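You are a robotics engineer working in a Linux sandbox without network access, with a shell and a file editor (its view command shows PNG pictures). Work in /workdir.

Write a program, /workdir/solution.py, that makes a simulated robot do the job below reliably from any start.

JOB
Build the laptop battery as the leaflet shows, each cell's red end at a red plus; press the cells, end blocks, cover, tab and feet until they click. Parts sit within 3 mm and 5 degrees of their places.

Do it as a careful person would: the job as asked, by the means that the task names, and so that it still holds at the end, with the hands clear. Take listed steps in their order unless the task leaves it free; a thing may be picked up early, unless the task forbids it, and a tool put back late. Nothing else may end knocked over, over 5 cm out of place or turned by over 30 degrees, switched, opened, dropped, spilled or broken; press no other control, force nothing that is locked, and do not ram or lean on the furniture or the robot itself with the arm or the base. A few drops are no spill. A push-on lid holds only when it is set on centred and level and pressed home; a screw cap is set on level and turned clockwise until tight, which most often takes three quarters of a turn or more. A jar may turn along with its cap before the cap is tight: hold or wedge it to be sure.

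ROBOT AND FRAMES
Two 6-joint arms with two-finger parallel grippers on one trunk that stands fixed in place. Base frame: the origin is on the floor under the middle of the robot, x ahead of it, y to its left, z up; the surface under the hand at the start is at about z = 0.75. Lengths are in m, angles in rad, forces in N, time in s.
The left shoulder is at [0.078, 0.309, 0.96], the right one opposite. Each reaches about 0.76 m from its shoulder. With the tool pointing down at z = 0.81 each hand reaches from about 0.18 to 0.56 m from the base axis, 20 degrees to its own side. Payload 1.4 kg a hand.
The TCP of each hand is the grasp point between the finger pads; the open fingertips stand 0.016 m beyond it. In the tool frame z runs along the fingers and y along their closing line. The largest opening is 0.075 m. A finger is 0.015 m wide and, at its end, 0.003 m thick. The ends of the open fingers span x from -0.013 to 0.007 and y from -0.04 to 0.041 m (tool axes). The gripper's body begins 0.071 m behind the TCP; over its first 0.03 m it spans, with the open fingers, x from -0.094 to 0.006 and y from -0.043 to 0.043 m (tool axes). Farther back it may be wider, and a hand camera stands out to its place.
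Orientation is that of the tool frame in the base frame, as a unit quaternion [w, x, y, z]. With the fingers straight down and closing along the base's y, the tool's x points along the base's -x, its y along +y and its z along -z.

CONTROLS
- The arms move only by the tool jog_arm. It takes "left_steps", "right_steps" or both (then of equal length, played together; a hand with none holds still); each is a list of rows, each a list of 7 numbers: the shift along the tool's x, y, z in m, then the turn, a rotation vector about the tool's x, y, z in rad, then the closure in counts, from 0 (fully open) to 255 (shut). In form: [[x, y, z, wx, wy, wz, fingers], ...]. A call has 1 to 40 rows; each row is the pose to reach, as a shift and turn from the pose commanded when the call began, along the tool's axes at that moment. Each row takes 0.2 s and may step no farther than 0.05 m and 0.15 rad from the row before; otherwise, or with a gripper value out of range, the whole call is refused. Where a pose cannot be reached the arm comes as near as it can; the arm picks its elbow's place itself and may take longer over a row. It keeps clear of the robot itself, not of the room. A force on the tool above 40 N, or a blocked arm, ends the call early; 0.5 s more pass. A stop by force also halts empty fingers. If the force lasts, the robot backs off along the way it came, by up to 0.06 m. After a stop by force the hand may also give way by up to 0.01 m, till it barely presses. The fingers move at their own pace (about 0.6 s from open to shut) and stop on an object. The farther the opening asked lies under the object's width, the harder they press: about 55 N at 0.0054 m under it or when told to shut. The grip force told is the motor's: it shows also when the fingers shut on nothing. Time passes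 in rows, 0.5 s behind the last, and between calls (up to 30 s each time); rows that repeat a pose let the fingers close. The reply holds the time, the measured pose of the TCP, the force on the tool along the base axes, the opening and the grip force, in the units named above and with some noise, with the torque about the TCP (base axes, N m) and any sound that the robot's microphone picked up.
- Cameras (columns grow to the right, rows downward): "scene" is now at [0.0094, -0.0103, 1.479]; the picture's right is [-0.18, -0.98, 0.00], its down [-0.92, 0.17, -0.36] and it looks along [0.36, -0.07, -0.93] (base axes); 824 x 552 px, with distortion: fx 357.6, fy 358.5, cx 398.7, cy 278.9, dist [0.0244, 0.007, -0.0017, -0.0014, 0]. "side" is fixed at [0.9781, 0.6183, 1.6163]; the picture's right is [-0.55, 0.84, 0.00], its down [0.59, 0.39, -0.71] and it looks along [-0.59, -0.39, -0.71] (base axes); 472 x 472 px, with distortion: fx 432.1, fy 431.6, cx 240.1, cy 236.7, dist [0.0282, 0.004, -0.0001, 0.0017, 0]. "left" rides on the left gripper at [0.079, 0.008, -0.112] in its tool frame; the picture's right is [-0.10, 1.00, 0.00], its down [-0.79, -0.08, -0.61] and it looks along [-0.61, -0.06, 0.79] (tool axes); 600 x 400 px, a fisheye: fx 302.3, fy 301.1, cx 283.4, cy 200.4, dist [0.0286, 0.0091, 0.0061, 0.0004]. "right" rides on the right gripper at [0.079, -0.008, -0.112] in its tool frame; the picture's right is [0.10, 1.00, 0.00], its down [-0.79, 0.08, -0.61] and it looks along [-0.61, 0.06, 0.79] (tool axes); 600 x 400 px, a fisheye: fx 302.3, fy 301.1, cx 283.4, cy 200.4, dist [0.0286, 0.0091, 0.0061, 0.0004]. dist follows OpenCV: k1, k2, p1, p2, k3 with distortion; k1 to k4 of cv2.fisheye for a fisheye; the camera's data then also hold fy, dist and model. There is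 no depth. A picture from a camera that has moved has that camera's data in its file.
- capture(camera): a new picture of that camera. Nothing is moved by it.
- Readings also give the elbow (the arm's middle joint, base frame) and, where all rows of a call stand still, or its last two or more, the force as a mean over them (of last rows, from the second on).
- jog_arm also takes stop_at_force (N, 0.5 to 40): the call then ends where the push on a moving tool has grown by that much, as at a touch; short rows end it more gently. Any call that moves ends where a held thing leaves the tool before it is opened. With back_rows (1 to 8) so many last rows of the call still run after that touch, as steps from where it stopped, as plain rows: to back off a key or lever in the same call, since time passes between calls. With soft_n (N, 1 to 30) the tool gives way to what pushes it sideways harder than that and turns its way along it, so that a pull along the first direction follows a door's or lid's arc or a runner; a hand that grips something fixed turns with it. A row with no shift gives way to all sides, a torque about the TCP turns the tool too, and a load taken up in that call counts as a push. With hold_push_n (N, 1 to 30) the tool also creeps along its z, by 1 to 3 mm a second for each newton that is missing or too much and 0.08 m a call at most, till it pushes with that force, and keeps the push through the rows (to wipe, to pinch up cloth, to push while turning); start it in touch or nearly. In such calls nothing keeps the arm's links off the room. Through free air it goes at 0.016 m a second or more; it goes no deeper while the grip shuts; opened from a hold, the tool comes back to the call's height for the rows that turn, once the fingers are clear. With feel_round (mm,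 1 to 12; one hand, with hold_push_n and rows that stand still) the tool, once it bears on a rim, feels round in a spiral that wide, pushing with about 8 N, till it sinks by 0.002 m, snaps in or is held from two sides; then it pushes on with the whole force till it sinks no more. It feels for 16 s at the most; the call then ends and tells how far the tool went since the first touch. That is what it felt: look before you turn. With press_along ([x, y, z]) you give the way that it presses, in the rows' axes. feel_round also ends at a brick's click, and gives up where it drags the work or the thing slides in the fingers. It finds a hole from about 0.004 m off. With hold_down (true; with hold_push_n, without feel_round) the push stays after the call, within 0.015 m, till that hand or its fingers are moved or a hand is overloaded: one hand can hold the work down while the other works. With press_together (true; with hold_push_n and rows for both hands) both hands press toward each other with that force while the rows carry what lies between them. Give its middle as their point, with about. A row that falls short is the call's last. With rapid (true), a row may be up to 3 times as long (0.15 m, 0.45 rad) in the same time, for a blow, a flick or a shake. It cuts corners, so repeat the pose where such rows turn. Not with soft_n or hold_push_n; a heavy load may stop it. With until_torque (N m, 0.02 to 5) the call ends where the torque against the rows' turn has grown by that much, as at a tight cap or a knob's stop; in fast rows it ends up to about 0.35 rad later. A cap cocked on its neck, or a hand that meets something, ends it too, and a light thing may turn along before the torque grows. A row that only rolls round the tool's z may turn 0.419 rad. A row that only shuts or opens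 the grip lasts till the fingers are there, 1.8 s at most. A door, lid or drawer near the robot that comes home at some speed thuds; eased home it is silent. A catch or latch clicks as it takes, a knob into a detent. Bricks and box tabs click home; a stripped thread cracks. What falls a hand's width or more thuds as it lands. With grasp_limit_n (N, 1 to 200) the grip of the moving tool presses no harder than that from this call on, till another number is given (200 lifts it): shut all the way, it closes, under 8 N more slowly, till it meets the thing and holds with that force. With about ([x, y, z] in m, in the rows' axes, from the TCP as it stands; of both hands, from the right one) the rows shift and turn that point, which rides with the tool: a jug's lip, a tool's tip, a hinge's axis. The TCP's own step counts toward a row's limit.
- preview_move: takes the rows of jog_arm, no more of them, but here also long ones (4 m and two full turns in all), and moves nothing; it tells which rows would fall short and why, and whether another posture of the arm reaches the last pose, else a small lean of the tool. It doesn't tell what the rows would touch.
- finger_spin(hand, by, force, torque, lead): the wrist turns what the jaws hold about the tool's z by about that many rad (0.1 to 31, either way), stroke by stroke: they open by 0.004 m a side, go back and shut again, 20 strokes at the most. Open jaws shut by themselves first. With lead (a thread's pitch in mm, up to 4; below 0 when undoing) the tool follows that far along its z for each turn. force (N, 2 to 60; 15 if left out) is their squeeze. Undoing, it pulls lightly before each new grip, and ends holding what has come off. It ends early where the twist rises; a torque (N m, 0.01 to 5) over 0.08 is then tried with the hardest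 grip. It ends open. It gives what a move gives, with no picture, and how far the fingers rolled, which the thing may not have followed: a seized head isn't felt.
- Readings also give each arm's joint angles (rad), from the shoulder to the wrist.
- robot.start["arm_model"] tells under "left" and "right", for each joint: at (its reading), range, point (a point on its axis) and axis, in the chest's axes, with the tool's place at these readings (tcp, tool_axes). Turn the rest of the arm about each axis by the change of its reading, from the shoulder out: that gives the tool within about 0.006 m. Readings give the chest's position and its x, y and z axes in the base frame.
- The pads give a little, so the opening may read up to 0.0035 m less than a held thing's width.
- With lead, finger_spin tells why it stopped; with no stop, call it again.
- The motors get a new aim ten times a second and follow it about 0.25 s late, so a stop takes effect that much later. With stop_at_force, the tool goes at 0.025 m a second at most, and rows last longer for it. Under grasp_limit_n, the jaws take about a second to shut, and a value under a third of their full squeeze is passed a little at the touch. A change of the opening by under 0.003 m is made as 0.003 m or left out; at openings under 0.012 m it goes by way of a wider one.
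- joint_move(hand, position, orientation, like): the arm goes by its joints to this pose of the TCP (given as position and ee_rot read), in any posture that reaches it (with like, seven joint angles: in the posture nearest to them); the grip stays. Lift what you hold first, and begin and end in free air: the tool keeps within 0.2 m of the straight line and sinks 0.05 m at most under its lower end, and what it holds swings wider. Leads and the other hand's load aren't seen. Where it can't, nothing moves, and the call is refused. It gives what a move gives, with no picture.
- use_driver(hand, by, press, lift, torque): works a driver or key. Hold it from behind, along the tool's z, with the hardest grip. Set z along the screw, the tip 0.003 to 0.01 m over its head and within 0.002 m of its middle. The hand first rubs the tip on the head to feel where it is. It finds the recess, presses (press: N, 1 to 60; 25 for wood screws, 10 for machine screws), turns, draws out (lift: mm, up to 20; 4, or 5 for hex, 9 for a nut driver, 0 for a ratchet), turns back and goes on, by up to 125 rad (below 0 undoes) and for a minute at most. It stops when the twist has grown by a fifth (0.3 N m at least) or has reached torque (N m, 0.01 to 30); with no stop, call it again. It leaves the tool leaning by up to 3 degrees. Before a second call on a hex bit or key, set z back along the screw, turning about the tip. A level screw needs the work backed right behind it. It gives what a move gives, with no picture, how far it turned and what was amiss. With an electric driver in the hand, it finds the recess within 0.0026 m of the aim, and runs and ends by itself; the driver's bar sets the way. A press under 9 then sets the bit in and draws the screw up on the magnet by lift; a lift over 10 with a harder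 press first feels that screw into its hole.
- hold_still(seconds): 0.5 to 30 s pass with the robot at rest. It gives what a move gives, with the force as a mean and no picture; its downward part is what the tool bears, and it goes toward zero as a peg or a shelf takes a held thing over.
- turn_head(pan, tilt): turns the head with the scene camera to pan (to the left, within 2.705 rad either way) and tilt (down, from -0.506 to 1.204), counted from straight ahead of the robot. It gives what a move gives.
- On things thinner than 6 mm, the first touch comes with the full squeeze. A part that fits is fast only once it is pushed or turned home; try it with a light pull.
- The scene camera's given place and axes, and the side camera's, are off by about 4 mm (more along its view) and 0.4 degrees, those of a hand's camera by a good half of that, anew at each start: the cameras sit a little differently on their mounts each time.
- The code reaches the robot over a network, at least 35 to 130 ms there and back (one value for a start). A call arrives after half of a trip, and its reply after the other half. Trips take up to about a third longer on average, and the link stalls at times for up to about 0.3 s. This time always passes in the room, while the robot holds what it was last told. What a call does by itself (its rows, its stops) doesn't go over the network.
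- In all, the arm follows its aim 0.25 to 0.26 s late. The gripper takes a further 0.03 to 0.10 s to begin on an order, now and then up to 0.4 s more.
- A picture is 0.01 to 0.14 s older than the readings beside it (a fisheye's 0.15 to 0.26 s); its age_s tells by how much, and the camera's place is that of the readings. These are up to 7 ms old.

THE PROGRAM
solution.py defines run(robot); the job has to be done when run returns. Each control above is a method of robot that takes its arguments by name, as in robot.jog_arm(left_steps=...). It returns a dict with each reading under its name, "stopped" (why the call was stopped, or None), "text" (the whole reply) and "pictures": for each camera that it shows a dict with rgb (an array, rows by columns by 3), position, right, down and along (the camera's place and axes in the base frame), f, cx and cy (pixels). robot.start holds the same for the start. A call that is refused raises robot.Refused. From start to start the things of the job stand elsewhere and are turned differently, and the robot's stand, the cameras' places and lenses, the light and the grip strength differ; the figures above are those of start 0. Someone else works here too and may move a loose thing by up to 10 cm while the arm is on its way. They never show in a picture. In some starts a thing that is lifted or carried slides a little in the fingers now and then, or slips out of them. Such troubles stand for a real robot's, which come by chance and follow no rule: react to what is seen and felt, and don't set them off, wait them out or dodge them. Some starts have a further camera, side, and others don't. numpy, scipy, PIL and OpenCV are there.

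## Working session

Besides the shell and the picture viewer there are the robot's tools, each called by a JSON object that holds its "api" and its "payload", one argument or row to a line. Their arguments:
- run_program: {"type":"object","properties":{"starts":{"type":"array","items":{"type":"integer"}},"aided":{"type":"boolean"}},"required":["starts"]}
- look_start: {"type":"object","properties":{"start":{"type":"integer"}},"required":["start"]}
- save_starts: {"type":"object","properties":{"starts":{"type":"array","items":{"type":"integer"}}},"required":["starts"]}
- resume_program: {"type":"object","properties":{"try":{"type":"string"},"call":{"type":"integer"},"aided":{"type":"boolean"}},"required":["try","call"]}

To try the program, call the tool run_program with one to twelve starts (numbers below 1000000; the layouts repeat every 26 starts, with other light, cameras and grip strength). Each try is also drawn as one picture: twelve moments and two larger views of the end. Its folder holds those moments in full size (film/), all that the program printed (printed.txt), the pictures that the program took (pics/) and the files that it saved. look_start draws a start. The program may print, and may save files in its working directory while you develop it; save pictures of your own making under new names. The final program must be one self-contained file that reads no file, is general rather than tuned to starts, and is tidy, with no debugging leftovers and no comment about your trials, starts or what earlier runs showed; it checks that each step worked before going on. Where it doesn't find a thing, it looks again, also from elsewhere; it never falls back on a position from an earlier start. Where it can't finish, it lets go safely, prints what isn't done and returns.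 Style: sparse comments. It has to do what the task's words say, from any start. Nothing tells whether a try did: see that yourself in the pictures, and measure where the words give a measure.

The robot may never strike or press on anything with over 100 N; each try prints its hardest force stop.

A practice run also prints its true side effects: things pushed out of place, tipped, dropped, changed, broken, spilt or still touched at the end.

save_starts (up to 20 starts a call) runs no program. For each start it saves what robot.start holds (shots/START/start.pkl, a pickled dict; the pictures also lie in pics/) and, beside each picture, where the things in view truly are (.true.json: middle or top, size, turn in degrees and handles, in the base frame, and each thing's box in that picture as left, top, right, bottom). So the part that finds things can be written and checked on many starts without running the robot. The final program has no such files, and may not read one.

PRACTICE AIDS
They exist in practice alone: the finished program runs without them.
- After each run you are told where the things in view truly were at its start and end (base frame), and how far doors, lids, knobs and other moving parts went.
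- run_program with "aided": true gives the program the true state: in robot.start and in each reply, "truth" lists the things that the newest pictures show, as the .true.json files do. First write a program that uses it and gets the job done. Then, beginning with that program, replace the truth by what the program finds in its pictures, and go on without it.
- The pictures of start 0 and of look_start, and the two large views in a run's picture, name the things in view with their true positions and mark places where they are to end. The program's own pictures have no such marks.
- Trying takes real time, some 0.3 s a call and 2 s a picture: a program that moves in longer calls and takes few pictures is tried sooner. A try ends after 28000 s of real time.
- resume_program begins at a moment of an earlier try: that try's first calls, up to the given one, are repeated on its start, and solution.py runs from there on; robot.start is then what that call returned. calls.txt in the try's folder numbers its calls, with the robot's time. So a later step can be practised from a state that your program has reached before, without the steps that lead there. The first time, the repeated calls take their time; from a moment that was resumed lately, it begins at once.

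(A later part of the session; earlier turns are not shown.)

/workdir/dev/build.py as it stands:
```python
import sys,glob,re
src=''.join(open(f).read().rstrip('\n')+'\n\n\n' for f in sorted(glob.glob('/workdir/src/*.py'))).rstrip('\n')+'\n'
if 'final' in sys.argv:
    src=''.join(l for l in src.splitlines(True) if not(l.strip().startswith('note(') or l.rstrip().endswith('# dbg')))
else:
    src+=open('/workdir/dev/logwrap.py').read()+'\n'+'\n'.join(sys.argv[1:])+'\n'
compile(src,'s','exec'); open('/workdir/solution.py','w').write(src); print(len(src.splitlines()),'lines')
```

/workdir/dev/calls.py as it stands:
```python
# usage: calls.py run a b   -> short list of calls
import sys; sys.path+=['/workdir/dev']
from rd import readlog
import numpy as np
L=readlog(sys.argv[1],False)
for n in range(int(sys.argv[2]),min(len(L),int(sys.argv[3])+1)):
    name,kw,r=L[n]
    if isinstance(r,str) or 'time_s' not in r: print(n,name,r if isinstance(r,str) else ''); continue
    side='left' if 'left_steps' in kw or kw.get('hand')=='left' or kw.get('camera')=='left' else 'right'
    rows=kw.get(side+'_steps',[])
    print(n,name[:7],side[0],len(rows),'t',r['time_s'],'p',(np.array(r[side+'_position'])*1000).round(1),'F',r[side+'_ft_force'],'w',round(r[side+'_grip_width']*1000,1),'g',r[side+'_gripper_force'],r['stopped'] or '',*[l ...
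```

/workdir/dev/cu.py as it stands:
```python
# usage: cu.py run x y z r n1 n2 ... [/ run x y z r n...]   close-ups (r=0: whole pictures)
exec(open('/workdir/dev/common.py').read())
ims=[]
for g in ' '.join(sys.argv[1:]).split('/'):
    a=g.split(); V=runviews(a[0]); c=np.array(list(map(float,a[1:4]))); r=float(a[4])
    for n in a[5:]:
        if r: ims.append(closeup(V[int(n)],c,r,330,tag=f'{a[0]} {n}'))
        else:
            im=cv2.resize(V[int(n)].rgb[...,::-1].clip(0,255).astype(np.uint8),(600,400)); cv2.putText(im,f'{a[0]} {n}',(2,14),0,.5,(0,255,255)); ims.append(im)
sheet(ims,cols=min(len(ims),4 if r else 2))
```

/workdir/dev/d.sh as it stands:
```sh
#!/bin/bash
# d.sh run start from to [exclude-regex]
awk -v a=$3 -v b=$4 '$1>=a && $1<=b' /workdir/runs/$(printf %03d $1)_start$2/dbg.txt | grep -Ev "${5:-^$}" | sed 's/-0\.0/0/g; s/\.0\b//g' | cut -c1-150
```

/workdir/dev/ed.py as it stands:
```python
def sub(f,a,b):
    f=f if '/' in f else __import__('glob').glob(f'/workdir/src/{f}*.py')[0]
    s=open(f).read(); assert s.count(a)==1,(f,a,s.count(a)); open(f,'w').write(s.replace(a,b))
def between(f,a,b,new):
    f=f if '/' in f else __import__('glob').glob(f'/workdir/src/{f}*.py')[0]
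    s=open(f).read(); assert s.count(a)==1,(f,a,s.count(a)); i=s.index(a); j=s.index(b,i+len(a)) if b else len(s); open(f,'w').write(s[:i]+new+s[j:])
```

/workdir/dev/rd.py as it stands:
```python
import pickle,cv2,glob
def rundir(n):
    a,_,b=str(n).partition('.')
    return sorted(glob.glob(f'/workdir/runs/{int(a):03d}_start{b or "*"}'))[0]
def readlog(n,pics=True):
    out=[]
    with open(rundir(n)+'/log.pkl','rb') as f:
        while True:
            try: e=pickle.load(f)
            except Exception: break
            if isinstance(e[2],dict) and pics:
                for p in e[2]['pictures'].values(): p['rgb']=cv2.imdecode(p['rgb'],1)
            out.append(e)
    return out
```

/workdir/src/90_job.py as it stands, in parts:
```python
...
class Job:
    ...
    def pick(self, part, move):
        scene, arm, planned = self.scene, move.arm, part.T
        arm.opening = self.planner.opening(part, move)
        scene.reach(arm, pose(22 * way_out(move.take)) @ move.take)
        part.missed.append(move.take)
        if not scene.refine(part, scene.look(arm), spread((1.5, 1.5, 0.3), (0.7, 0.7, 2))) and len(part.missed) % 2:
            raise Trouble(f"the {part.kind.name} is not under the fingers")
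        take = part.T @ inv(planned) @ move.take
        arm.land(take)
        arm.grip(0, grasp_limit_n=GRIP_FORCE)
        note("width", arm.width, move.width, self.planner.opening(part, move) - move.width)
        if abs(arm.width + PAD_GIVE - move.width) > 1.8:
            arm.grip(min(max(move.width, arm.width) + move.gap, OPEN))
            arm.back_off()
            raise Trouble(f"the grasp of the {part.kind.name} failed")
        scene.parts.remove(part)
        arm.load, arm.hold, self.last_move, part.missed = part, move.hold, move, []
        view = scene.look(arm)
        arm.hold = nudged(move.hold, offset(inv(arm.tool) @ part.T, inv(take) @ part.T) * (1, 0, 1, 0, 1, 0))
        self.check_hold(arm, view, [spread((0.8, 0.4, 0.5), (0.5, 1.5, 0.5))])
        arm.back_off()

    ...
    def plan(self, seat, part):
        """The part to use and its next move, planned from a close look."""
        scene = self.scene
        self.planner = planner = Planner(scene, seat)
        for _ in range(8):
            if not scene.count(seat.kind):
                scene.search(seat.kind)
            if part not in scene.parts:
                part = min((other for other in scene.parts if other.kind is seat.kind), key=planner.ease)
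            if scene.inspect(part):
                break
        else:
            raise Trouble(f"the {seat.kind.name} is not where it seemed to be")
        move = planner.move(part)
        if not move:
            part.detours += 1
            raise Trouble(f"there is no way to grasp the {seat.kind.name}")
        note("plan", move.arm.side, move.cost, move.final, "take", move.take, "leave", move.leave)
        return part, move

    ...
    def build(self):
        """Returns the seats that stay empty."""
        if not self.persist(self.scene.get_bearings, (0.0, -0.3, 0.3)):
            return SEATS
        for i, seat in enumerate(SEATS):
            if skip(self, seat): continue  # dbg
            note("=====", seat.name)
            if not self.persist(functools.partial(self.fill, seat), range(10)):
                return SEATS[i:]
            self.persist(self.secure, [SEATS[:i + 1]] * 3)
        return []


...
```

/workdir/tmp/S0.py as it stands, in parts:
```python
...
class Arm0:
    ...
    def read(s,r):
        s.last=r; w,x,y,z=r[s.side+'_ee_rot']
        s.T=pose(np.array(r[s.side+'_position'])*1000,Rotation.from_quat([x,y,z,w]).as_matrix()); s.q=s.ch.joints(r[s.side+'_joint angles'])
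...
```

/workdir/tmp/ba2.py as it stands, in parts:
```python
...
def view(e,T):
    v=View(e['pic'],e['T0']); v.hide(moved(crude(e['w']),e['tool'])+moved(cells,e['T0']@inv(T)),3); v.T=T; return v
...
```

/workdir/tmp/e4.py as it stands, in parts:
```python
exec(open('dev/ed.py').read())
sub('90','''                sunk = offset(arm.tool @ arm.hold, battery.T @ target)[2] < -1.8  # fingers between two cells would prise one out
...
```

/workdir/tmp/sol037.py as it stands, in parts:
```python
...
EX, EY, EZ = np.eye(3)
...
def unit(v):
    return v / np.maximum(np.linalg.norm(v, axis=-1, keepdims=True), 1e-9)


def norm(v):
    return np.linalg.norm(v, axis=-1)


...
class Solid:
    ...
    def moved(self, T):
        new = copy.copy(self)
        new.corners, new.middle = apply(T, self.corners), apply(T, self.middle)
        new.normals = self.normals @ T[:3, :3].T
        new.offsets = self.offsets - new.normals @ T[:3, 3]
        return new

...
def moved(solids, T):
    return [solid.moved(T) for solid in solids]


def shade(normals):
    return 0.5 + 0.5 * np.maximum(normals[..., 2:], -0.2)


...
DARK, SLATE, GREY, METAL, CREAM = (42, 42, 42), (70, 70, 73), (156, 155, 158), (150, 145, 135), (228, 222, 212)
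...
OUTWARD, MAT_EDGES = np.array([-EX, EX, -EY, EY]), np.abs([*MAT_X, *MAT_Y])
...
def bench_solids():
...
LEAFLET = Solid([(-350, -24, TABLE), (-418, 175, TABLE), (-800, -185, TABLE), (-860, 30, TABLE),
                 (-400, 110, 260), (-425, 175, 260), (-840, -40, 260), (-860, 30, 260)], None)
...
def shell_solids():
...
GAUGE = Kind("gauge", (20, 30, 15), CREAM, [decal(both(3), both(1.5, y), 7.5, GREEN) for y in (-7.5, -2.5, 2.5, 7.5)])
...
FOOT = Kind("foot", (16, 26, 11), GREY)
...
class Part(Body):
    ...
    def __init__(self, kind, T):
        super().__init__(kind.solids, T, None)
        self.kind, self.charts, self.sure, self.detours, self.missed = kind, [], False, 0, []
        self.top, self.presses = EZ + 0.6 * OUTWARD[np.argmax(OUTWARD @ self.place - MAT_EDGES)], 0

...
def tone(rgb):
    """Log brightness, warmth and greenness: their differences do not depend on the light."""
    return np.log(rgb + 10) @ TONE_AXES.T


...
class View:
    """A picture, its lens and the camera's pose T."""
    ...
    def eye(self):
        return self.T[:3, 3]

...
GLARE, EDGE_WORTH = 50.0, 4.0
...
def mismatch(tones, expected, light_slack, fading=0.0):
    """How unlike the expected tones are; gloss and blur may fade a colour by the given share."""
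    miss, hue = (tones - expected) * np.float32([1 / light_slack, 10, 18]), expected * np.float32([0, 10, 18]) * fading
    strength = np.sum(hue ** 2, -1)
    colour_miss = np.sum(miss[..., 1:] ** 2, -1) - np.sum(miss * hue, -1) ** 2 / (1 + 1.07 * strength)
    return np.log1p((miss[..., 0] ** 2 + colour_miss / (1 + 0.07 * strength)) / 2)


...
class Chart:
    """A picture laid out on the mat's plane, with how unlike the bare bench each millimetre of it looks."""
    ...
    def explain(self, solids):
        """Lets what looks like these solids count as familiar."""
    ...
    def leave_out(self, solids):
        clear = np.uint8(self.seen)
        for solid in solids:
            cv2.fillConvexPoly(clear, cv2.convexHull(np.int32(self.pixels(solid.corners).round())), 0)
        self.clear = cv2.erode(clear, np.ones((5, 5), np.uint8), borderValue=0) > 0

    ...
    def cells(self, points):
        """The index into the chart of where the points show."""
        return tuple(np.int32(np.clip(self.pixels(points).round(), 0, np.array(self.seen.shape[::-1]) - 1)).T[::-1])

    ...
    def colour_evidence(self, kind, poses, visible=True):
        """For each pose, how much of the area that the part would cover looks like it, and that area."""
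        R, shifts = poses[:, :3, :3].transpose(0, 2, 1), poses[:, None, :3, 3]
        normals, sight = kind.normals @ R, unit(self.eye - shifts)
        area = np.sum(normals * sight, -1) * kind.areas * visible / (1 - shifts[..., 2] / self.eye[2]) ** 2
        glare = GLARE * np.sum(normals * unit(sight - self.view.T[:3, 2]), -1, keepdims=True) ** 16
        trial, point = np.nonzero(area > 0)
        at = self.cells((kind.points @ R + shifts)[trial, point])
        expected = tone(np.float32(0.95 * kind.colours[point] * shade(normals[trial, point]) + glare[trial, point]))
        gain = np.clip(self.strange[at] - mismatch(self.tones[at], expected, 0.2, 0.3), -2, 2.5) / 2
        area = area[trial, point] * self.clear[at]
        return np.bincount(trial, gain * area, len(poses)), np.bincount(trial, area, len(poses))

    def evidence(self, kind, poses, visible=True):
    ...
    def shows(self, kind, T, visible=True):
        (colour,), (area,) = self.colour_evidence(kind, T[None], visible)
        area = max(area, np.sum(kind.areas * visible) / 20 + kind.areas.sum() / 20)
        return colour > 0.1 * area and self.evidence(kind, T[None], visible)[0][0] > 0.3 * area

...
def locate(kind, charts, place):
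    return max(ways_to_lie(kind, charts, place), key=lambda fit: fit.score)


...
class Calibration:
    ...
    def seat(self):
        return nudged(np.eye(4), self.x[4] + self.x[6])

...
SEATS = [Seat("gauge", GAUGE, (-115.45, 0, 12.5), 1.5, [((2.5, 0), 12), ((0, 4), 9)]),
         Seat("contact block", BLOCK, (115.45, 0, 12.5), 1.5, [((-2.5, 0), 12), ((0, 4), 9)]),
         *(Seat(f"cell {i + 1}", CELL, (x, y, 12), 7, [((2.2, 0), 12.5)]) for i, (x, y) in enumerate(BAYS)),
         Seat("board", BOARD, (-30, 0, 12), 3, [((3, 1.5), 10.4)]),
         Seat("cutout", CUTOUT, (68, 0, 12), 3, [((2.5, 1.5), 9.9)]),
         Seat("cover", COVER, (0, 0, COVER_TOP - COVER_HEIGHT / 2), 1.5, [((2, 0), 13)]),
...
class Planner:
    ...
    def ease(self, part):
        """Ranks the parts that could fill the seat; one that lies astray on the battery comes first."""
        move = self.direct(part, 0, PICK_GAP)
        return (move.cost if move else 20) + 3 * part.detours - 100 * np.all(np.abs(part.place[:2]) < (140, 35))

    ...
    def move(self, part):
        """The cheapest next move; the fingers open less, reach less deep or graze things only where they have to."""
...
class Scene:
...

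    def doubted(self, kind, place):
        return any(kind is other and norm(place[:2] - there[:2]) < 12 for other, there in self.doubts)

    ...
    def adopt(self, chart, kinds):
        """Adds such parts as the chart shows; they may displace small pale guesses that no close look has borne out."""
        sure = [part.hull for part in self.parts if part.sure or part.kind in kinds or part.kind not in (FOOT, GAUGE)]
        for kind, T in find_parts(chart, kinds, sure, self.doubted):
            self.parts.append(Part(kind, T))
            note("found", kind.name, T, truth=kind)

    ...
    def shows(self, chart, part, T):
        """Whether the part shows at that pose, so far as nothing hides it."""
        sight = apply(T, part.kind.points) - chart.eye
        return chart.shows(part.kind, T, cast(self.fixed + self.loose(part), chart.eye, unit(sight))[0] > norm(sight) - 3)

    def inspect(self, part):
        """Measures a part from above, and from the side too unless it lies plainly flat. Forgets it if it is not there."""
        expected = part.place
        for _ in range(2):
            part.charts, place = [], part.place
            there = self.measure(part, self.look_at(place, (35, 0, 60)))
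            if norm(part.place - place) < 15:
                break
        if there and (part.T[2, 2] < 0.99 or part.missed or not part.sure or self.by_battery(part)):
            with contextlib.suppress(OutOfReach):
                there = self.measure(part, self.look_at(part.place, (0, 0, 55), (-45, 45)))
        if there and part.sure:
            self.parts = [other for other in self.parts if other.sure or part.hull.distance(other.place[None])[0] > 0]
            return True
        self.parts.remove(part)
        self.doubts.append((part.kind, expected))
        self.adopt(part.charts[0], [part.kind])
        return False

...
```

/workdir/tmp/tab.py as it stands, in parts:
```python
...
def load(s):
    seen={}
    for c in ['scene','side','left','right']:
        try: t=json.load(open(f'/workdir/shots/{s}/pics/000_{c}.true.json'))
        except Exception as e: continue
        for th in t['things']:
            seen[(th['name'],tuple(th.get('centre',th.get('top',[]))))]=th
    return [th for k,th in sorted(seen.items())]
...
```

View /workdir/tmp/o1.png

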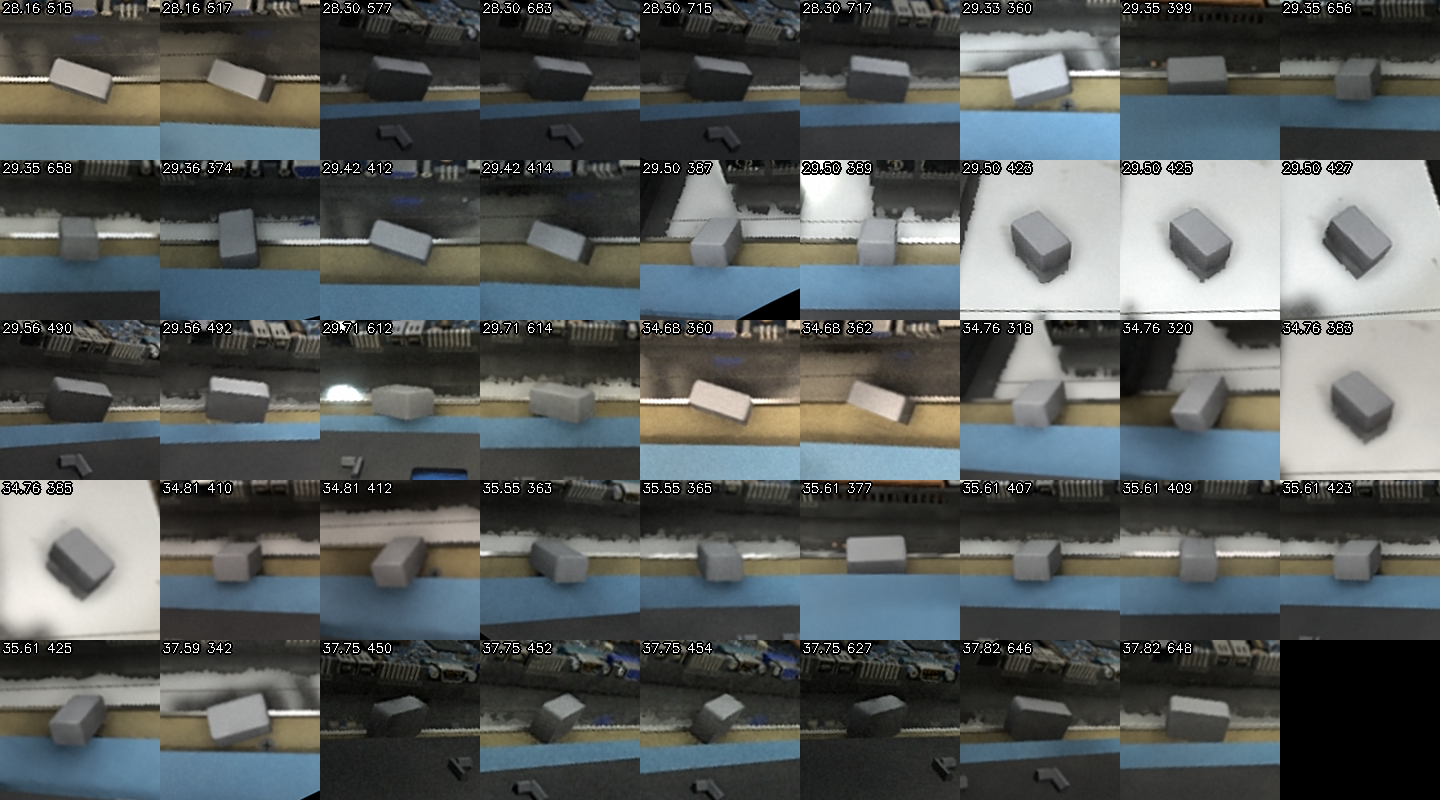

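```bash
cd /workdir && cat > tmp/f2.py <<'EOF'
exec(open('/workdir/dev/common.py').read())
C=pickle.load(open('tmp/gutter.pkl','rb'))
table,*fit_=bench_solids()
bat=shell_solids()+[s for seat in SEATS[:11] for s in moved(seat.kind.solids,seat.T)]
land=[s for s in fit_ if s.colour==CREAM]+bat
SH=[0.0,0.0]
def colour_evidence(self, kind, poses, visible=True):
    R, shifts = poses[:, :3, :3].transpose(0, 2, 1), poses[:, None, :3, 3]
    normals, sight = kind.normals @ R, unit(self.eye - shifts)
    area = np.sum(normals * sight, -1) * kind.areas * visible / (1 - shifts[..., 2] / self.eye[2]) ** 2
    glare = GLARE * np.sum(normals * unit(sight - self.view.T[:3, 2]), -1, keepdims=True) ** 16
    trial, point = np.nonzero(area > 0)
    at = self.cells((kind.points @ R + shifts)[trial, point])
    expected = tone(np.float32(0.95 * kind.colours[point] * shade(normals[trial, point]) + glare[trial, point]))
    area = area[trial, point] * self.clear[at]
    out=[]
    for d,c in ((0,0),SH)[:1+(SH[0]>0)]:
        gain = np.clip(self.strange[at] - mismatch(self.tones[at], expected-np.float32([d,0,0]), 0.2, 0.3), -2, 2.5) / 2 - c
        out.append(np.bincount(trial, gain * area, len(poses)))
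    return np.max(out,0), np.bincount(trial, area, len(poses))
Chart.colour_evidence=colour_evidence
V=[(0,0),(.45,.05),(.65,.05)]
res=[]
for a,b,d,p,e in C:
    v=View.__new__(View); v.__dict__=d; v.rgb=v.rgb.astype(np.float32)
    ch=Chart(v); ch.explain(land); ch.leave_out([LEAFLET]); ch.seen=ch.clear
    row=[]
    for s in V:
        SH[:]=s
        f=locate(FOOT,[ch],p+(2,-1,0)); g=[locate(FOOT,[ch],p+(dx,0,0)) for dx in (-50,50)]
        row+=[f.score/f.count,norm(f.T[:3,3]-p),ch.shows(FOOT,f.T),max(x.score/x.count for x in g),any(ch.shows(FOOT,x.T) for x in g)]
    res.append(row)
    if row[0]<.5 or abs(row[1]-row[6])>1.5 or abs(row[1]-row[11])>1.5: print(a,b,np.array(row))
res=np.array(res); print(res.mean(0))
EOF
time python3 tmp/f2.py
```

```text
28.30 577 [ 0.3   1.49  0.   -0.46  0.    0.55  1.88  1.   -0.37  0.    0.46  1.41  1.   -0.26  0.  ]
28.30 683 [0.35 1.07 0.   0.8  1.   0.58 1.51 1.   0.8  1.   0.46 1.47 1.   0.76 1.  ]
28.30 715 [0.4  1.16 1.   0.81 1.   0.59 1.16 1.   0.79 1.   0.44 0.99 1.   0.8  1.  ]
29.50 423 [ 0.48  8.26  1.   -0.19  0.    0.48  8.26  1.    0.21  0.    0.48  8.26  1.    0.23  0.  ]
29.50 425 [ 0.41  7.01  1.   -0.09  0.    0.41  7.01  1.   -0.09  0.    0.41  7.01  1.   -0.09  0.  ]
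29.56 490 [ 0.36  2.14  1.   -0.39  0.    0.46  2.15  1.    0.82  1.    0.35  2.19  1.    0.73  1.  ]
29.71 612 [ 0.48  0.53  1.    0.22  0.    0.47  0.46  1.   -0.11  0.    0.48  0.53  1.   -0.11  0.  ]
37.75 450 [-0.48 11.53  0.   -0.67  0.    0.21  2.39  0.   -0.43  0.    0.26  2.69  0.   -0.22  0.  ]
37.75 627 [-0.34 11.86  0.   -0.65  0.    0.26  1.4   0.   -0.33  0.    0.3   1.38  0.   -0.23  0.  ]
37.82 646 [ 0.29  2.13  0.   -0.3   0.    0.48  1.96  1.   -0.16  0.    0.29  1.77  0.   -0.13  0.  ]
[0.61 2.31 0.89 0.38 0.07 0.66 1.87 0.95 0.43 0.09 0.65 1.87 0.93 0.46 0.07]
real	2m56.637s
user	4m43.871s
sys	0m0.246s
```

```bash
cd /workdir && cat > tmp/e1.py <<'EOF'
exec(open('dev/ed.py').read())
sub('55','''        """For each pose, how much of the area that the part would cover looks like it, and that area."""''',
'''        """For each pose, how much of the area that the part would cover looks like it, lit or in the hand's shadow, and that area."""''')
sub('55','''        gain = np.clip(self.strange[at] - mismatch(self.tones[at], expected, 0.2, 0.3), -2, 2.5) / 2
        area = area[trial, point] * self.clear[at]
        return np.bincount(trial, gain * area, len(poses)), np.bincount(trial, area, len(poses))
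''','''        area, tones, scores = area[trial, point] * self.clear[at], self.tones[at], []
        for shadow in (0, 0.55) if self.close and kind is not GAUGE else (0,):
            gain = np.clip(self.strange[at] - mismatch(tones, expected - np.float32([shadow, 0, 0]), 0.2, 0.3), -2, 2.5) / 2
            scores.append(np.bincount(trial, (gain - shadow / 15) * area, len(poses)))
        return np.max(scores, 0), np.bincount(trial, area, len(poses))
''')
sub('80','''        self.parts.remove(part)
        self.doubts.append((part.kind, expected))
        self.adopt(''','''        self.forget(part, expected)
        self.adopt(''')
sub('80','''    def doubted(self''','''    def forget(self, part, place):
        self.parts.remove(part)
        self.doubts.append((part.kind, place))

    def doubted(self''')
sub('90','''            if scene.inspect(part):
                break
''','''            part.tries += 1
            if part.tries > 4 and part.kind in (FOOT, GAUGE):  # it may be no more than a pale patch
                scene.forget(part, part.place)
            elif scene.inspect(part):
                break
''')
sub('90','''        if not move:
            part.detours += 1
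''','''        if not move:
''')
sub('90','arm.load, arm.hold, self.last_move, part.missed = part, move.hold, move, []','arm.load, arm.hold, self.last_move, part.missed, part.tries = part, move.hold, move, [], 0')
sub('70','+ 3 * part.detours - 100','+ 3 * (part.detours + part.tries // 2) - 100')
sub('40','self.top, self.presses = EZ + 0.6 * OUTWARD[np.argmax(OUTWARD @ self.place - MAT_EDGES)], 0','self.top, self.tries, self.presses = EZ + 0.6 * OUTWARD[np.argmax(OUTWARD @ self.place - MAT_EDGES)], 0, 0')
sub('90','seat), range(10))','seat), range(14))')
EOF
python3 tmp/e1.py; python3 dev/build.py; dev/d.sh 37 75 39 82 'look|shell|landed|read|touch|tips'; grep "TROUBLE\|=====" runs/037_start82/dbg.txt | cut -c1-90 | tr '\n' ';'
```

```text
2124 lines
39 measure gauge 1.15 True [180.7 -10.7 7.5 0 0 -60.3] 
39 refine gauge 0.83/186 True [180.6 -10.6 7.4 -0.2 -0.3 -60.3] 
39 plan left 2.48 True take [174.7 -13.8 25 -179.6 43.8 -150] leave [-115.4 -6.7 31.5 -180 44 -90] 
45 refine gauge 0.62/186 True [180.5 -10.8 7.2 -0.4 -0.3 -60.9] 
47 width 19.00 20.00 16.00 
48 hold 0.40/96 [-0.4 0.2 -0.1 0 -0.4 0.2] 19.00 
53 hold 0.43/97 [0.3 -0.1 0 0 -0.9 0.1] 19.00 
53 hold 0.45/102 [1.2 0 -1.5 0 -0.4 0.2] 19.00 
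56 hold 0.62/93 [-0.3 0 0 0 0.8 0] 19.00 
56 hold 0.62/93 [-0.6 0 0.4 0 0.7 0] 19.00 
56 eased in [1 -1] [-0.8 8.6 4.4 0.7 1 0.1] [] [-116.4 9 18.4 0.7 1 0] 
61 hold 0.50/99 [0.1 0 -0.1 0 -0.7 0] 19.00 
61 hold 0.50/100 [0.5 0.1 -0.7 0 -0.5 0] 19.00 
64 hold 0.56/98 [-0.1 0 0 0 0.6 -0.1] 19.00 
64 hold 0.57/98 [0.1 0 -0.2 0 0.7 -0.1] 19.00 
64 eased in [1 1] [-0.4 3.9 4.7 0.6 0.2 0.7] [] [-116.5 4.5 18.7 0.6 0.2 0.6] TRUE [-116.5 5.3 19] y-180 t0
68 hold 0.51/96 [-0.1 0 0 0 0.1 0] 19.00 
68 hold 0.51/96 [-0.2 0 0 0 0.1 0.1] 19.00 
71 hold 0.57/92 [-0.1 0 -0.1 0 -1.1 0] 19.00 
71 hold 0.45/118 [0.3 0.2 -2.7 0 -5 0.1] 19.00 
71 eased in [1 -1] [-0.6 11.2 4.7 3 0.7 0.3] [] [-116.8 11.9 18.7 3 0.7 0.2] TRUE [-116.9 12.4 19] y-180 t2
76 hold 0.50/97 [0.1 -0.1 0.1 0 1.8 0] 19.00 
76 hold 0.50/96 [0 -0.1 0.1 0 2 0] 19.00 
79 hold 0.56/96 [0.2 0 0.1 0 -0.5 -0.1] 19.00 
79 hold 0.56/97 [0.3 0 0 0 -0.5 -0.1] 19.00 
79 eased in [1 1] [0.5 3.3 4 1.4 -0.1 0.3] [] [-115.8 4.1 18 1.4 -0.1 0.2] TRUE [-115.6 4.2 18] y-180 t1
80 TROUBLE the gauge does not go in 
20 ===== gauge ;48 ===== contact block ;62 TROUBLE the grasp of the block failed ;86 TROUBLE the right arm stopped short: stopped in row 1 (right hand): the force on the to;123 TROUBLE the right arm stopped short: stopped in row 14 (right hand): the force on the ;178 TROUBLE the contact block is not seated ;227 ===== cell 1 ;255 ===== cell 2 ;281 ===== cell 3 ;305 ===== cell 4 ;328 ===== cell 5 ;352 ===== cell 6 ;396 ===== board ;442 ===== cutout ;467 ===== cover ;494 ===== left foot ;510 TROUBLE something is in the way of the right hand ;542 TROUBLE something is in the way of the right hand ;596 TROUBLE the left foot does not go in ;644 ===== right foot ;716 ===== tab ;774 TROUBLE the tab does not go in ;
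```

```bash
cd /workdir && dev/d.sh 37 75 50 121 'shell|landed|touch|tips|hold|refine|found' | grep -v "look [lr] .*\[-\?0[. ].*" ; python3 dev/calls.py 37.75 53 64; grep -h "eased in" -B0 runs/03[457]_*/dbg.txt >/dev/null; cat > tmp/c4.py <<'EOF'
import re,glob,numpy as np,sys,collections
from scipy.spatial.transform import Rotation
T=collections.defaultdict(list)
for f in sorted(glob.glob('runs/0*_start*/dbg.txt')):
    run=int(f[5:8])
    if run not in eval(sys.argv[1]): continue
    L=open(f).read().splitlines(); tag=f[6:8]+'.'+f.split('start')[1].split('/')[0]
    for i,l in enumerate(L):
        if '=====' in l: seat=l.split('===== ')[1].strip().split()[-1]; seat='cell' if seat.isdigit() else seat
        if ' plan ' in l:
            lv=list(map(float,re.findall(r'leave \[([^\]]*)\]',l)[0].split()[3:])); R=Rotation.from_euler('xyz',lv,degrees=True).as_matrix(); k=0
        if 'eased in' in l:
            k+=1; ok=i+1<len(L) and ('tips' in L[i+1]) if run>=37 else not any('eased in' in m or 'not go in' in m for m in L[i+1:i+12])
            ly=np.degrees(np.arcsin(abs(R[1,2]))); lx=np.degrees(np.arcsin(abs(R[0,2])))
            T[seat,'y' if ly>lx else 'x',int(max(lx,ly)//12*12)].append((ok,tag))
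for k in sorted(T):
    v=T[k]; print(k,sum(o for o,_ in v),'/',len(v),dict(collections.Counter(t for o,t in v if not o)))
EOF
python3 tmp/c4.py '(29,34,35,37)' | grep -v cell | tr -d "',"
```

```text
55 read [0.2 8.5 4.3 1.4 0.8 0.1] 
56 eased in [1 -1] [-0.8 8.6 4.4 0.7 1 0.1] [] [-116.4 9 18.4 0.7 1 0] 
63 read [-0.3 4.2 4.9 1.2 0.2 0.6] 
64 eased in [1 1] [-0.4 3.9 4.7 0.6 0.2 0.7] [] [-116.5 4.5 18.7 0.6 0.2 0.6] TRUE [-116.5 5.3 19] y-180 t0
70 read [0.7 11.1 4.7 1.9 0.6 0.1] 
71 look l 0.57/254 0.65/565 [-1 0.1 -0.1 0.1 0.1 0.1] 
71 eased in [1 -1] [-0.6 11.2 4.7 3 0.7 0.3] [] [-116.8 11.9 18.7 3 0.7 0.2] TRUE [-116.9 12.4 19] y-180 t2
78 read [0.5 3.4 4.1 0.8 -0.1 0.2] 
79 eased in [1 1] [0.5 3.3 4 1.4 -0.1 0.3] [] [-115.8 4.1 18 1.4 -0.1 0.2] TRUE [-115.6 4.2 18] y-180 t1
80 TROUBLE the gauge does not go in 
85 set down [0.5 -3.1 0.3 -0.5 -0.5 -0.1] 
93 head view 0.61 
98 measure gauge 1.14 True [-223.9 -118 7.5 0 0 0.3] TRUE [-225.5 -116.6 7] y179 t0
98 plan left 0.17 True take [-222.3 -117.8 23.1 -179.8 -12 179.5] leave [-118 0.6 29.7 180 -12 0] 
103 width 29.10 30.00 16.00 
111 read [0.7 0.4 -0.5 -0.3 -1.1 -0.3] 
112 eased in [1 -1] [0.2 0.3 -1.1 -0.5 -1.7 -0.2] [] [-116.1 1 13 0.5 1.7 179.7] TRUE [-115.8 1.3 14] y-1 t1
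117 in seat [-0.1 0.1 1.1 -0.3 0.1 -1.8] 
120 press 14 [0.3 0.4 -0.8 0.1 0.1 0.3] ['heard: snap'] 
121 ===== contact block 
53 capture 
54 jog_arm l 8 t 100.5 p [544.9 213.8 802. ] F [-8.3, 0.4, 0.8] w 19.0 g 40.0 
55 jog_arm l 31 t 107.3 p [555.7 212.4 787.8] F [-2.7, 1.4, 3.4] w 19.0 g 39.6 
56 capture 
57 jog_arm l 3 t 108.9 p [556.9 212.  806.7] F [-0.5, 0.8, -3.0] w 19.0 g 40.1 
58 jog_arm l 1 t 109.6 p [556.8 212.2 814. ] F [-0.6, 0.7, -4.8] w 19.0 g 39.3 
59 jog_arm l 4 t 111.0 p [546.3 213.1 812.3] F [6.7, -3.1, -2.6] w 19.0 g 40.0 
60 jog_arm l 5 t 112.5 p [548.  213.6 806.3] F [-0.2, -0.4, 3.9] w 19.0 g 39.3 
61 capture 
62 jog_arm l 10 t 115.6 p [550.5 213.6 800.6] F [5.5, -2.0, -4.0] w 19.0 g 40.1 
63 jog_arm l 31 t 122.3 p [552.  215.1 788. ] F [-7.1, 0.2, 3.1] w 19.0 g 40.4 
64 capture 
(block x 0) 27 / 32 {29.36: 1 29.39: 1 29.42: 1 29.43: 1 29.50: 1}
(block x 12) 1 / 1 {}
(block x 36) 2 / 3 {29.63: 1}
(block y 0) 4 / 6 {29.33: 1 29.35: 1}
(block y 12) 2 / 2 {}
(block y 24) 9 / 63 {29.32: 7 29.56: 1 29.71: 4 35.58: 40 37.70: 1 37.82: 1}
(block y 36) 4 / 5 {37.82: 1}
(board x 0) 4 / 4 {}
(board x 12) 18 / 18 {}
(board x 24) 12 / 12 {}
(board x 36) 8 / 8 {}
(board y 0) 2 / 2 {}
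(cover x 0) 10 / 12 {34.90: 2}
(cover x 12) 8 / 8 {}
(cover x 24) 13 / 13 {}
(cover x 36) 5 / 45 {37.58: 40}
(cover y 0) 6 / 6 {}
(cutout x 0) 4 / 4 {}
(cutout x 12) 1 / 1 {}
(cutout x 24) 2 / 2 {}
(cutout x 36) 4 / 4 {}
(cutout y 0) 10 / 10 {}
(cutout y 12) 10 / 10 {}
(cutout y 24) 10 / 12 {29.56: 1 37.70: 1}
(cutout y 36) 2 / 2 {}
(foot x 0) 13 / 16 {29.42: 1 34.81: 1 35.55: 1}
(foot x 12) 4 / 8 {37.65: 4}
(foot x 24) 7 / 10 {34.76: 3}
(foot x 36) 4 / 7 {29.35: 2 35.61: 1}
(foot y 0) 17 / 22 {29.43: 1 34.93: 4}
(foot y 12) 13 / 13 {}
(foot y 24) 18 / 28 {29.32: 1 29.35: 6 29.56: 3}
(foot y 36) 12 / 15 {29.32: 1 37.82: 2}
(gauge x 0) 3 / 3 {}
(gauge x 12) 10 / 13 {29.25: 1 29.33: 1 29.42: 1}
(gauge x 24) 17 / 22 {29.43: 1 29.50: 1 29.63: 1 37.89: 2}
(gauge x 36) 7 / 9 {29.32: 1 29.56: 1}
(gauge y 12) 1 / 1 {}
(gauge y 24) 0 / 4 {29.50: 4}
(gauge y 36) 11 / 22 {29.36: 1 29.71: 4 34.90: 2 37.75: 4}
(tab x 0) 4 / 4 {}
(tab x 12) 3 / 3 {}
(tab x 24) 3 / 4 {35.67: 1}
(tab x 36) 1 / 1 {}
(tab y 0) 4 / 4 {}
(tab y 12) 9 / 11 {35.51: 1 35.77: 1}
(tab y 24) 8 / 8 {}
(tab y 36) 7 / 14 {37.82: 7}
```

```bash
cd /workdir && dev/d.sh 37 82 48 226 'look|shell|touch|tips|hold|found [cgtf]|found board|read|head view'; python3 dev/calls.py 37.82 83 86;  python3 dev/calls.py 37.82 121 123
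```

```text
48 ===== contact block 
50 measure block 0.57 True [64 -164.7 2.5 -13.2 -6.8 153.1] TRUE [64.8 -163.8 2] y-27 t17
50 refine block 0.70/355 True [63.9 -165.1 2.6 -14.3 -5.2 153.2] TRUE [64.8 -163.8 2] y-27 t17
52 measure block 0.52 True [63.3 -164.8 2.5 -13.2 -6.7 153.5] TRUE [64.8 -163.8 2] y-27 t17
52 refine block 0.70/297 True [62.9 -164.9 2.5 -14.2 -6.3 154.2] TRUE [64.8 -163.8 2] y-27 t17
52 plan right 1.64 True take [60.6 -174 19.3 170.9 45.9 -122.4] leave [115.2 -4.5 32.6 -180 32 -90.1] 
58 refine block 0.43/348 True [61.9 -164.9 2.3 -14.6 -5.6 155.2] TRUE [64.8 -163.8 2] y-27 t17
59 landed [-1.1 -0.8 -0.1 -0.2 0.1 -0.1] 
60 width 0.00 20.00 16.00 
62 TROUBLE the grasp of the block failed 
73 measure block 0.53 True [63.4 -164.8 2.5 -13.2 -6.9 153] TRUE [64.8 -163.8 2] y-27 t17
73 refine block 0.67/352 True [63.2 -165 2.6 -13.9 -5.6 153.2] TRUE [64.8 -163.8 2] y-27 t17
75 measure block 0.52 True [63.2 -164.8 2.5 -13.2 -6.8 153.5] TRUE [64.8 -163.8 2] y-27 t17
75 refine block 0.64/321 True [63.1 -165 2.5 -14.2 -6.3 154.3] TRUE [64.8 -163.8 2] y-27 t17
75 plan right 3.66 True take [60.8 -174 19.3 170.9 45.9 -122.2] leave [115.3 -4.3 32.6 -180 32 -90] 
82 refine block 0.43/349 True [62.2 -165.6 2.3 -14.5 -5.5 154.4] TRUE [64.8 -163.8 2] y-27 t17
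83 landed [-0.8 -0.5 -1.4 -0.3 0.1 -0.2] 
85 landed [-0.6 1 0.6 0.1 0 0] 
104 measure block 0.99 True [60 -162.4 2.8 -12.3 -10.3 140.7] TRUE [58.8 -163.9 3] y-40 t16
104 refine block 0.86/363 True [60.2 -162.4 2.2 -12.2 -10.5 141.1] TRUE [58.8 -163.9 3] y-40 t16
106 measure block 0.87 True [59.8 -162.6 2.9 -11.4 -9.8 140.8] TRUE [58.8 -163.9 3] y-40 t16
106 refine block 0.77/298 True [59.8 -162.4 2.4 -12 -10 141] TRUE [58.8 -163.9 3] y-40 t16
106 plan right 1.59 True take [56.4 -171.3 18.9 165.2 47 -140] leave [115.3 -4.9 32.3 -180 36 -90] 
113 refine block 0.40/327 True [57.2 -161.5 2 -11.6 -10.1 140.6] TRUE [58.8 -163.9 3] y-40 t16
114 landed [-1.8 -0.5 0.8 0.3 0.3 0] 
115 width 18.50 20.00 16.00 
141 found block [124.2 -10 21.4 0 -2.2 -0.4] TRUE [115.7 -1.8 14] y-2 t0
143 measure block 0.79 True [116.5 -4.8 17.2 2 -1 -180] TRUE [115.7 -1.8 14] y-2 t0
143 refine block 0.58/302 True [116.8 -3.6 16.6 1 1.1 179.1] TRUE [115.7 -1.8 14] y-2 t0
145 measure block 0.47 True [116.4 -3.8 17 3.5 -5.9 -178.4] TRUE [115.7 -1.8 14] y-2 t0
145 refine block 0.55/287 True [117.5 -2.7 16.4 1.1 -0.5 179.7] TRUE [115.7 -1.8 14] y-2 t0
145 plan right 1.09 True take [117.6 -7.7 34.8 179.3 34.9 -90.7] leave [115.5 -5.5 32.3 180 36 -90] 
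147 refine block 0.38/325 True [116 -4.4 16.3 0.7 -0.6 178] TRUE [115.7 -1.8 14] y-2 t0
148 landed [1 1.1 1.2 0.2 0.3 -0.4] 
149 width 18.80 20.00 16.00 
161 eased in [1 -1] [0.2 5.9 -0.6 -1.7 -0.4 0.3] [] [116 6.1 13.4 1.7 0.4 -179.6] TRUE [115.9 7.4 16] y0 t10
173 eased in [1 1] [0.2 -3.1 -3.4 -0.2 0 -0.2] [] [116 -2.4 10.5 0.2 0 179.9] TRUE [115.7 -1.8 18] y-1 t17
178 refine block 0.61/302 True [116.1 1.2 15.6 -8.2 0.6 179.2] TRUE [116.1 0.1 15] y-1 t8
178 in seat [0.1 1.4 3.2 8.2 -0.7 -0.6] 
178 TROUBLE the contact block is not seated 
182 refine block 0.61/301 True [116.2 1.3 15.4 -7.9 0.9 179.1] TRUE [116.1 0.1 15] y-1 t8
182 in seat [0.1 1.6 2.9 7.9 -1 -0.7] 
185 press 14 [-0.7 0.8 0.9 -0.1 -0.1 0.3] [] 
186 press 20 [0.4 1.3 0.4 0 -0.3 0.1] [] 
187 press 26 [-0.5 1.7 0.3 0.2 -0.5 0] [] 
188 press 31 [-0.2 1.7 0.1 0.2 0.1 -0.1] [] 
189 press 36 [-0.2 1.8 0.2 0.3 0.1 -0.2] [] 
192 measure block 0.86 True [115.7 1.4 15.6 -7.6 0.8 179.2] TRUE [115.4 1.3 15] y-1 t8
192 refine block 0.80/314 True [115.7 2.1 15.3 -8.3 0.3 179.7] TRUE [115.4 1.3 15] y-1 t8
194 measure block 0.71 True [115.6 2.5 15.2 -9.1 -0.5 180] TRUE [115.4 1.3 15] y-1 t8
194 refine block 0.72/291 True [115.7 2.7 14.8 -8.6 0.3 179.6] TRUE [115.4 1.3 15] y-1 t8
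194 plan right 1.09 True take [115.5 -5.4 32.1 -179.6 44.6 -90.2] leave [116.1 -5.7 32.3 180 36 -90.2] 
196 refine block 0.36/315 True [115.8 2.2 14.8 -8.3 0.1 179.1] TRUE [115.4 1.3 15] y-1 t8
197 landed [1.6 0.9 -0.4 0 0.2 -0.4] 
198 width 18.80 20.00 16.00 
206 eased in [1 -1] [0.2 -5.1 1.1 1.7 -1 -0.1] [] [116.6 -5.2 15.1 -1.7 0.9 179.7] TRUE [117.1 -0.2 14] y0 t1
218 eased in [1 1] [0.3 0.4 0.1 0.1 -0.1 -0.1] [] [116.4 -0.4 14.1 -0.1 0.1 179.8] TRUE [116.9 -1.1 14] y0 t0
223 refine block 0.38/286 True [116.4 -0.3 13.9 -1 0.2 179.4] TRUE [116.9 -1.1 14] y0 t0
223 in seat [0.2 0.1 1.4 1.1 -0.2 -0.5] 
226 press 14 [-0.7 0.9 -0.6 -0.1 -0.2 -0.3] ['heard: snap'] 
83 jog_arm r 8 t 182.8 p [401.2 -74.5 767.8] F [-2.1, -4.0, 2.9] w 35.6 g 0.1 
84 jog_arm r 3 t 184.0 p [403.7 -75.7 784. ] F [-0.3, -0.6, -4.2] w 35.6 g 0.0 
85 jog_arm r 6 t 185.8 p [403.7 -75.9 769.7] F [-0.9, 1.4, 3.3] w 35.6 g 0.0 
86 jog_arm r 2 t 187.4 p [403.8 -77.6 768.9] F [-3.2, -2.6, -0.4] w 5.9 g 0.1 stopped in row 1 (right hand): the force on the tool passed its limit at 40 N (the readings are from after the stop); the commanded pose is now the measured one
121 capture 
122 jog_arm r 8 t 263.2 p [573.1 -89.2 808.3] F [-11.0, -4.2, 0.7] w 18.5 g 37.5 
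123 jog_arm r 32 t 266.5 p [575.7 -92.4 797.6] F [1.6, 1.0, 0.0] w 0.0 g 0.1 stopped in row 14 (right hand): the force on the tool passed its limit at 40 N (the readings are from after the stop); the commanded pose is now the measured one
```

```bash
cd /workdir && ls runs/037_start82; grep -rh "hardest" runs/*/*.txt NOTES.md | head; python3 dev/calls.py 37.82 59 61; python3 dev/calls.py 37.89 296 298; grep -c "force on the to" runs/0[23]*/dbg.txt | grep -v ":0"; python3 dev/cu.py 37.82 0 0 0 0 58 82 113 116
```

```text
calls.txt
dbg.txt
film
film.png
log.pkl
pics
printed.txt
solution.py
vposes.pkl
59 jog_arm r 8 t 129.1 p [400.  -74.4 769.2] F [-2.9, -3.8, 2.9] w 36.1 g 0.0 
60 jog_arm r 2 t 131.2 p [401.8 -72.9 770.4] F [-3.1, -4.5, 1.9] w 0.0 g 0.0 
61 jog_arm r 2 t 132.4 p [401.8 -72.9 770.4] F [-1.6, -2.7, 2.4] w 30.0 g 0.1 
296 jog_arm r 7 t 536.2 p [529.9 -64.2 800.8] F [0.6, -0.3, 1.8] w 74.8 g 0.1 
297 jog_arm r 2 t 539.4 p [530.4 -69.9 800.3] F [2.4, 0.2, 4.8] w 0.0 g 12.7 
298 jog_arm r 2 t 541.1 p [528.9 -58.7 801.9] F [-3.2, 0.3, 0.8] w 74.8 g 0.0 
runs/024_start20/dbg.txt:1
runs/037_start82/dbg.txt:2
```

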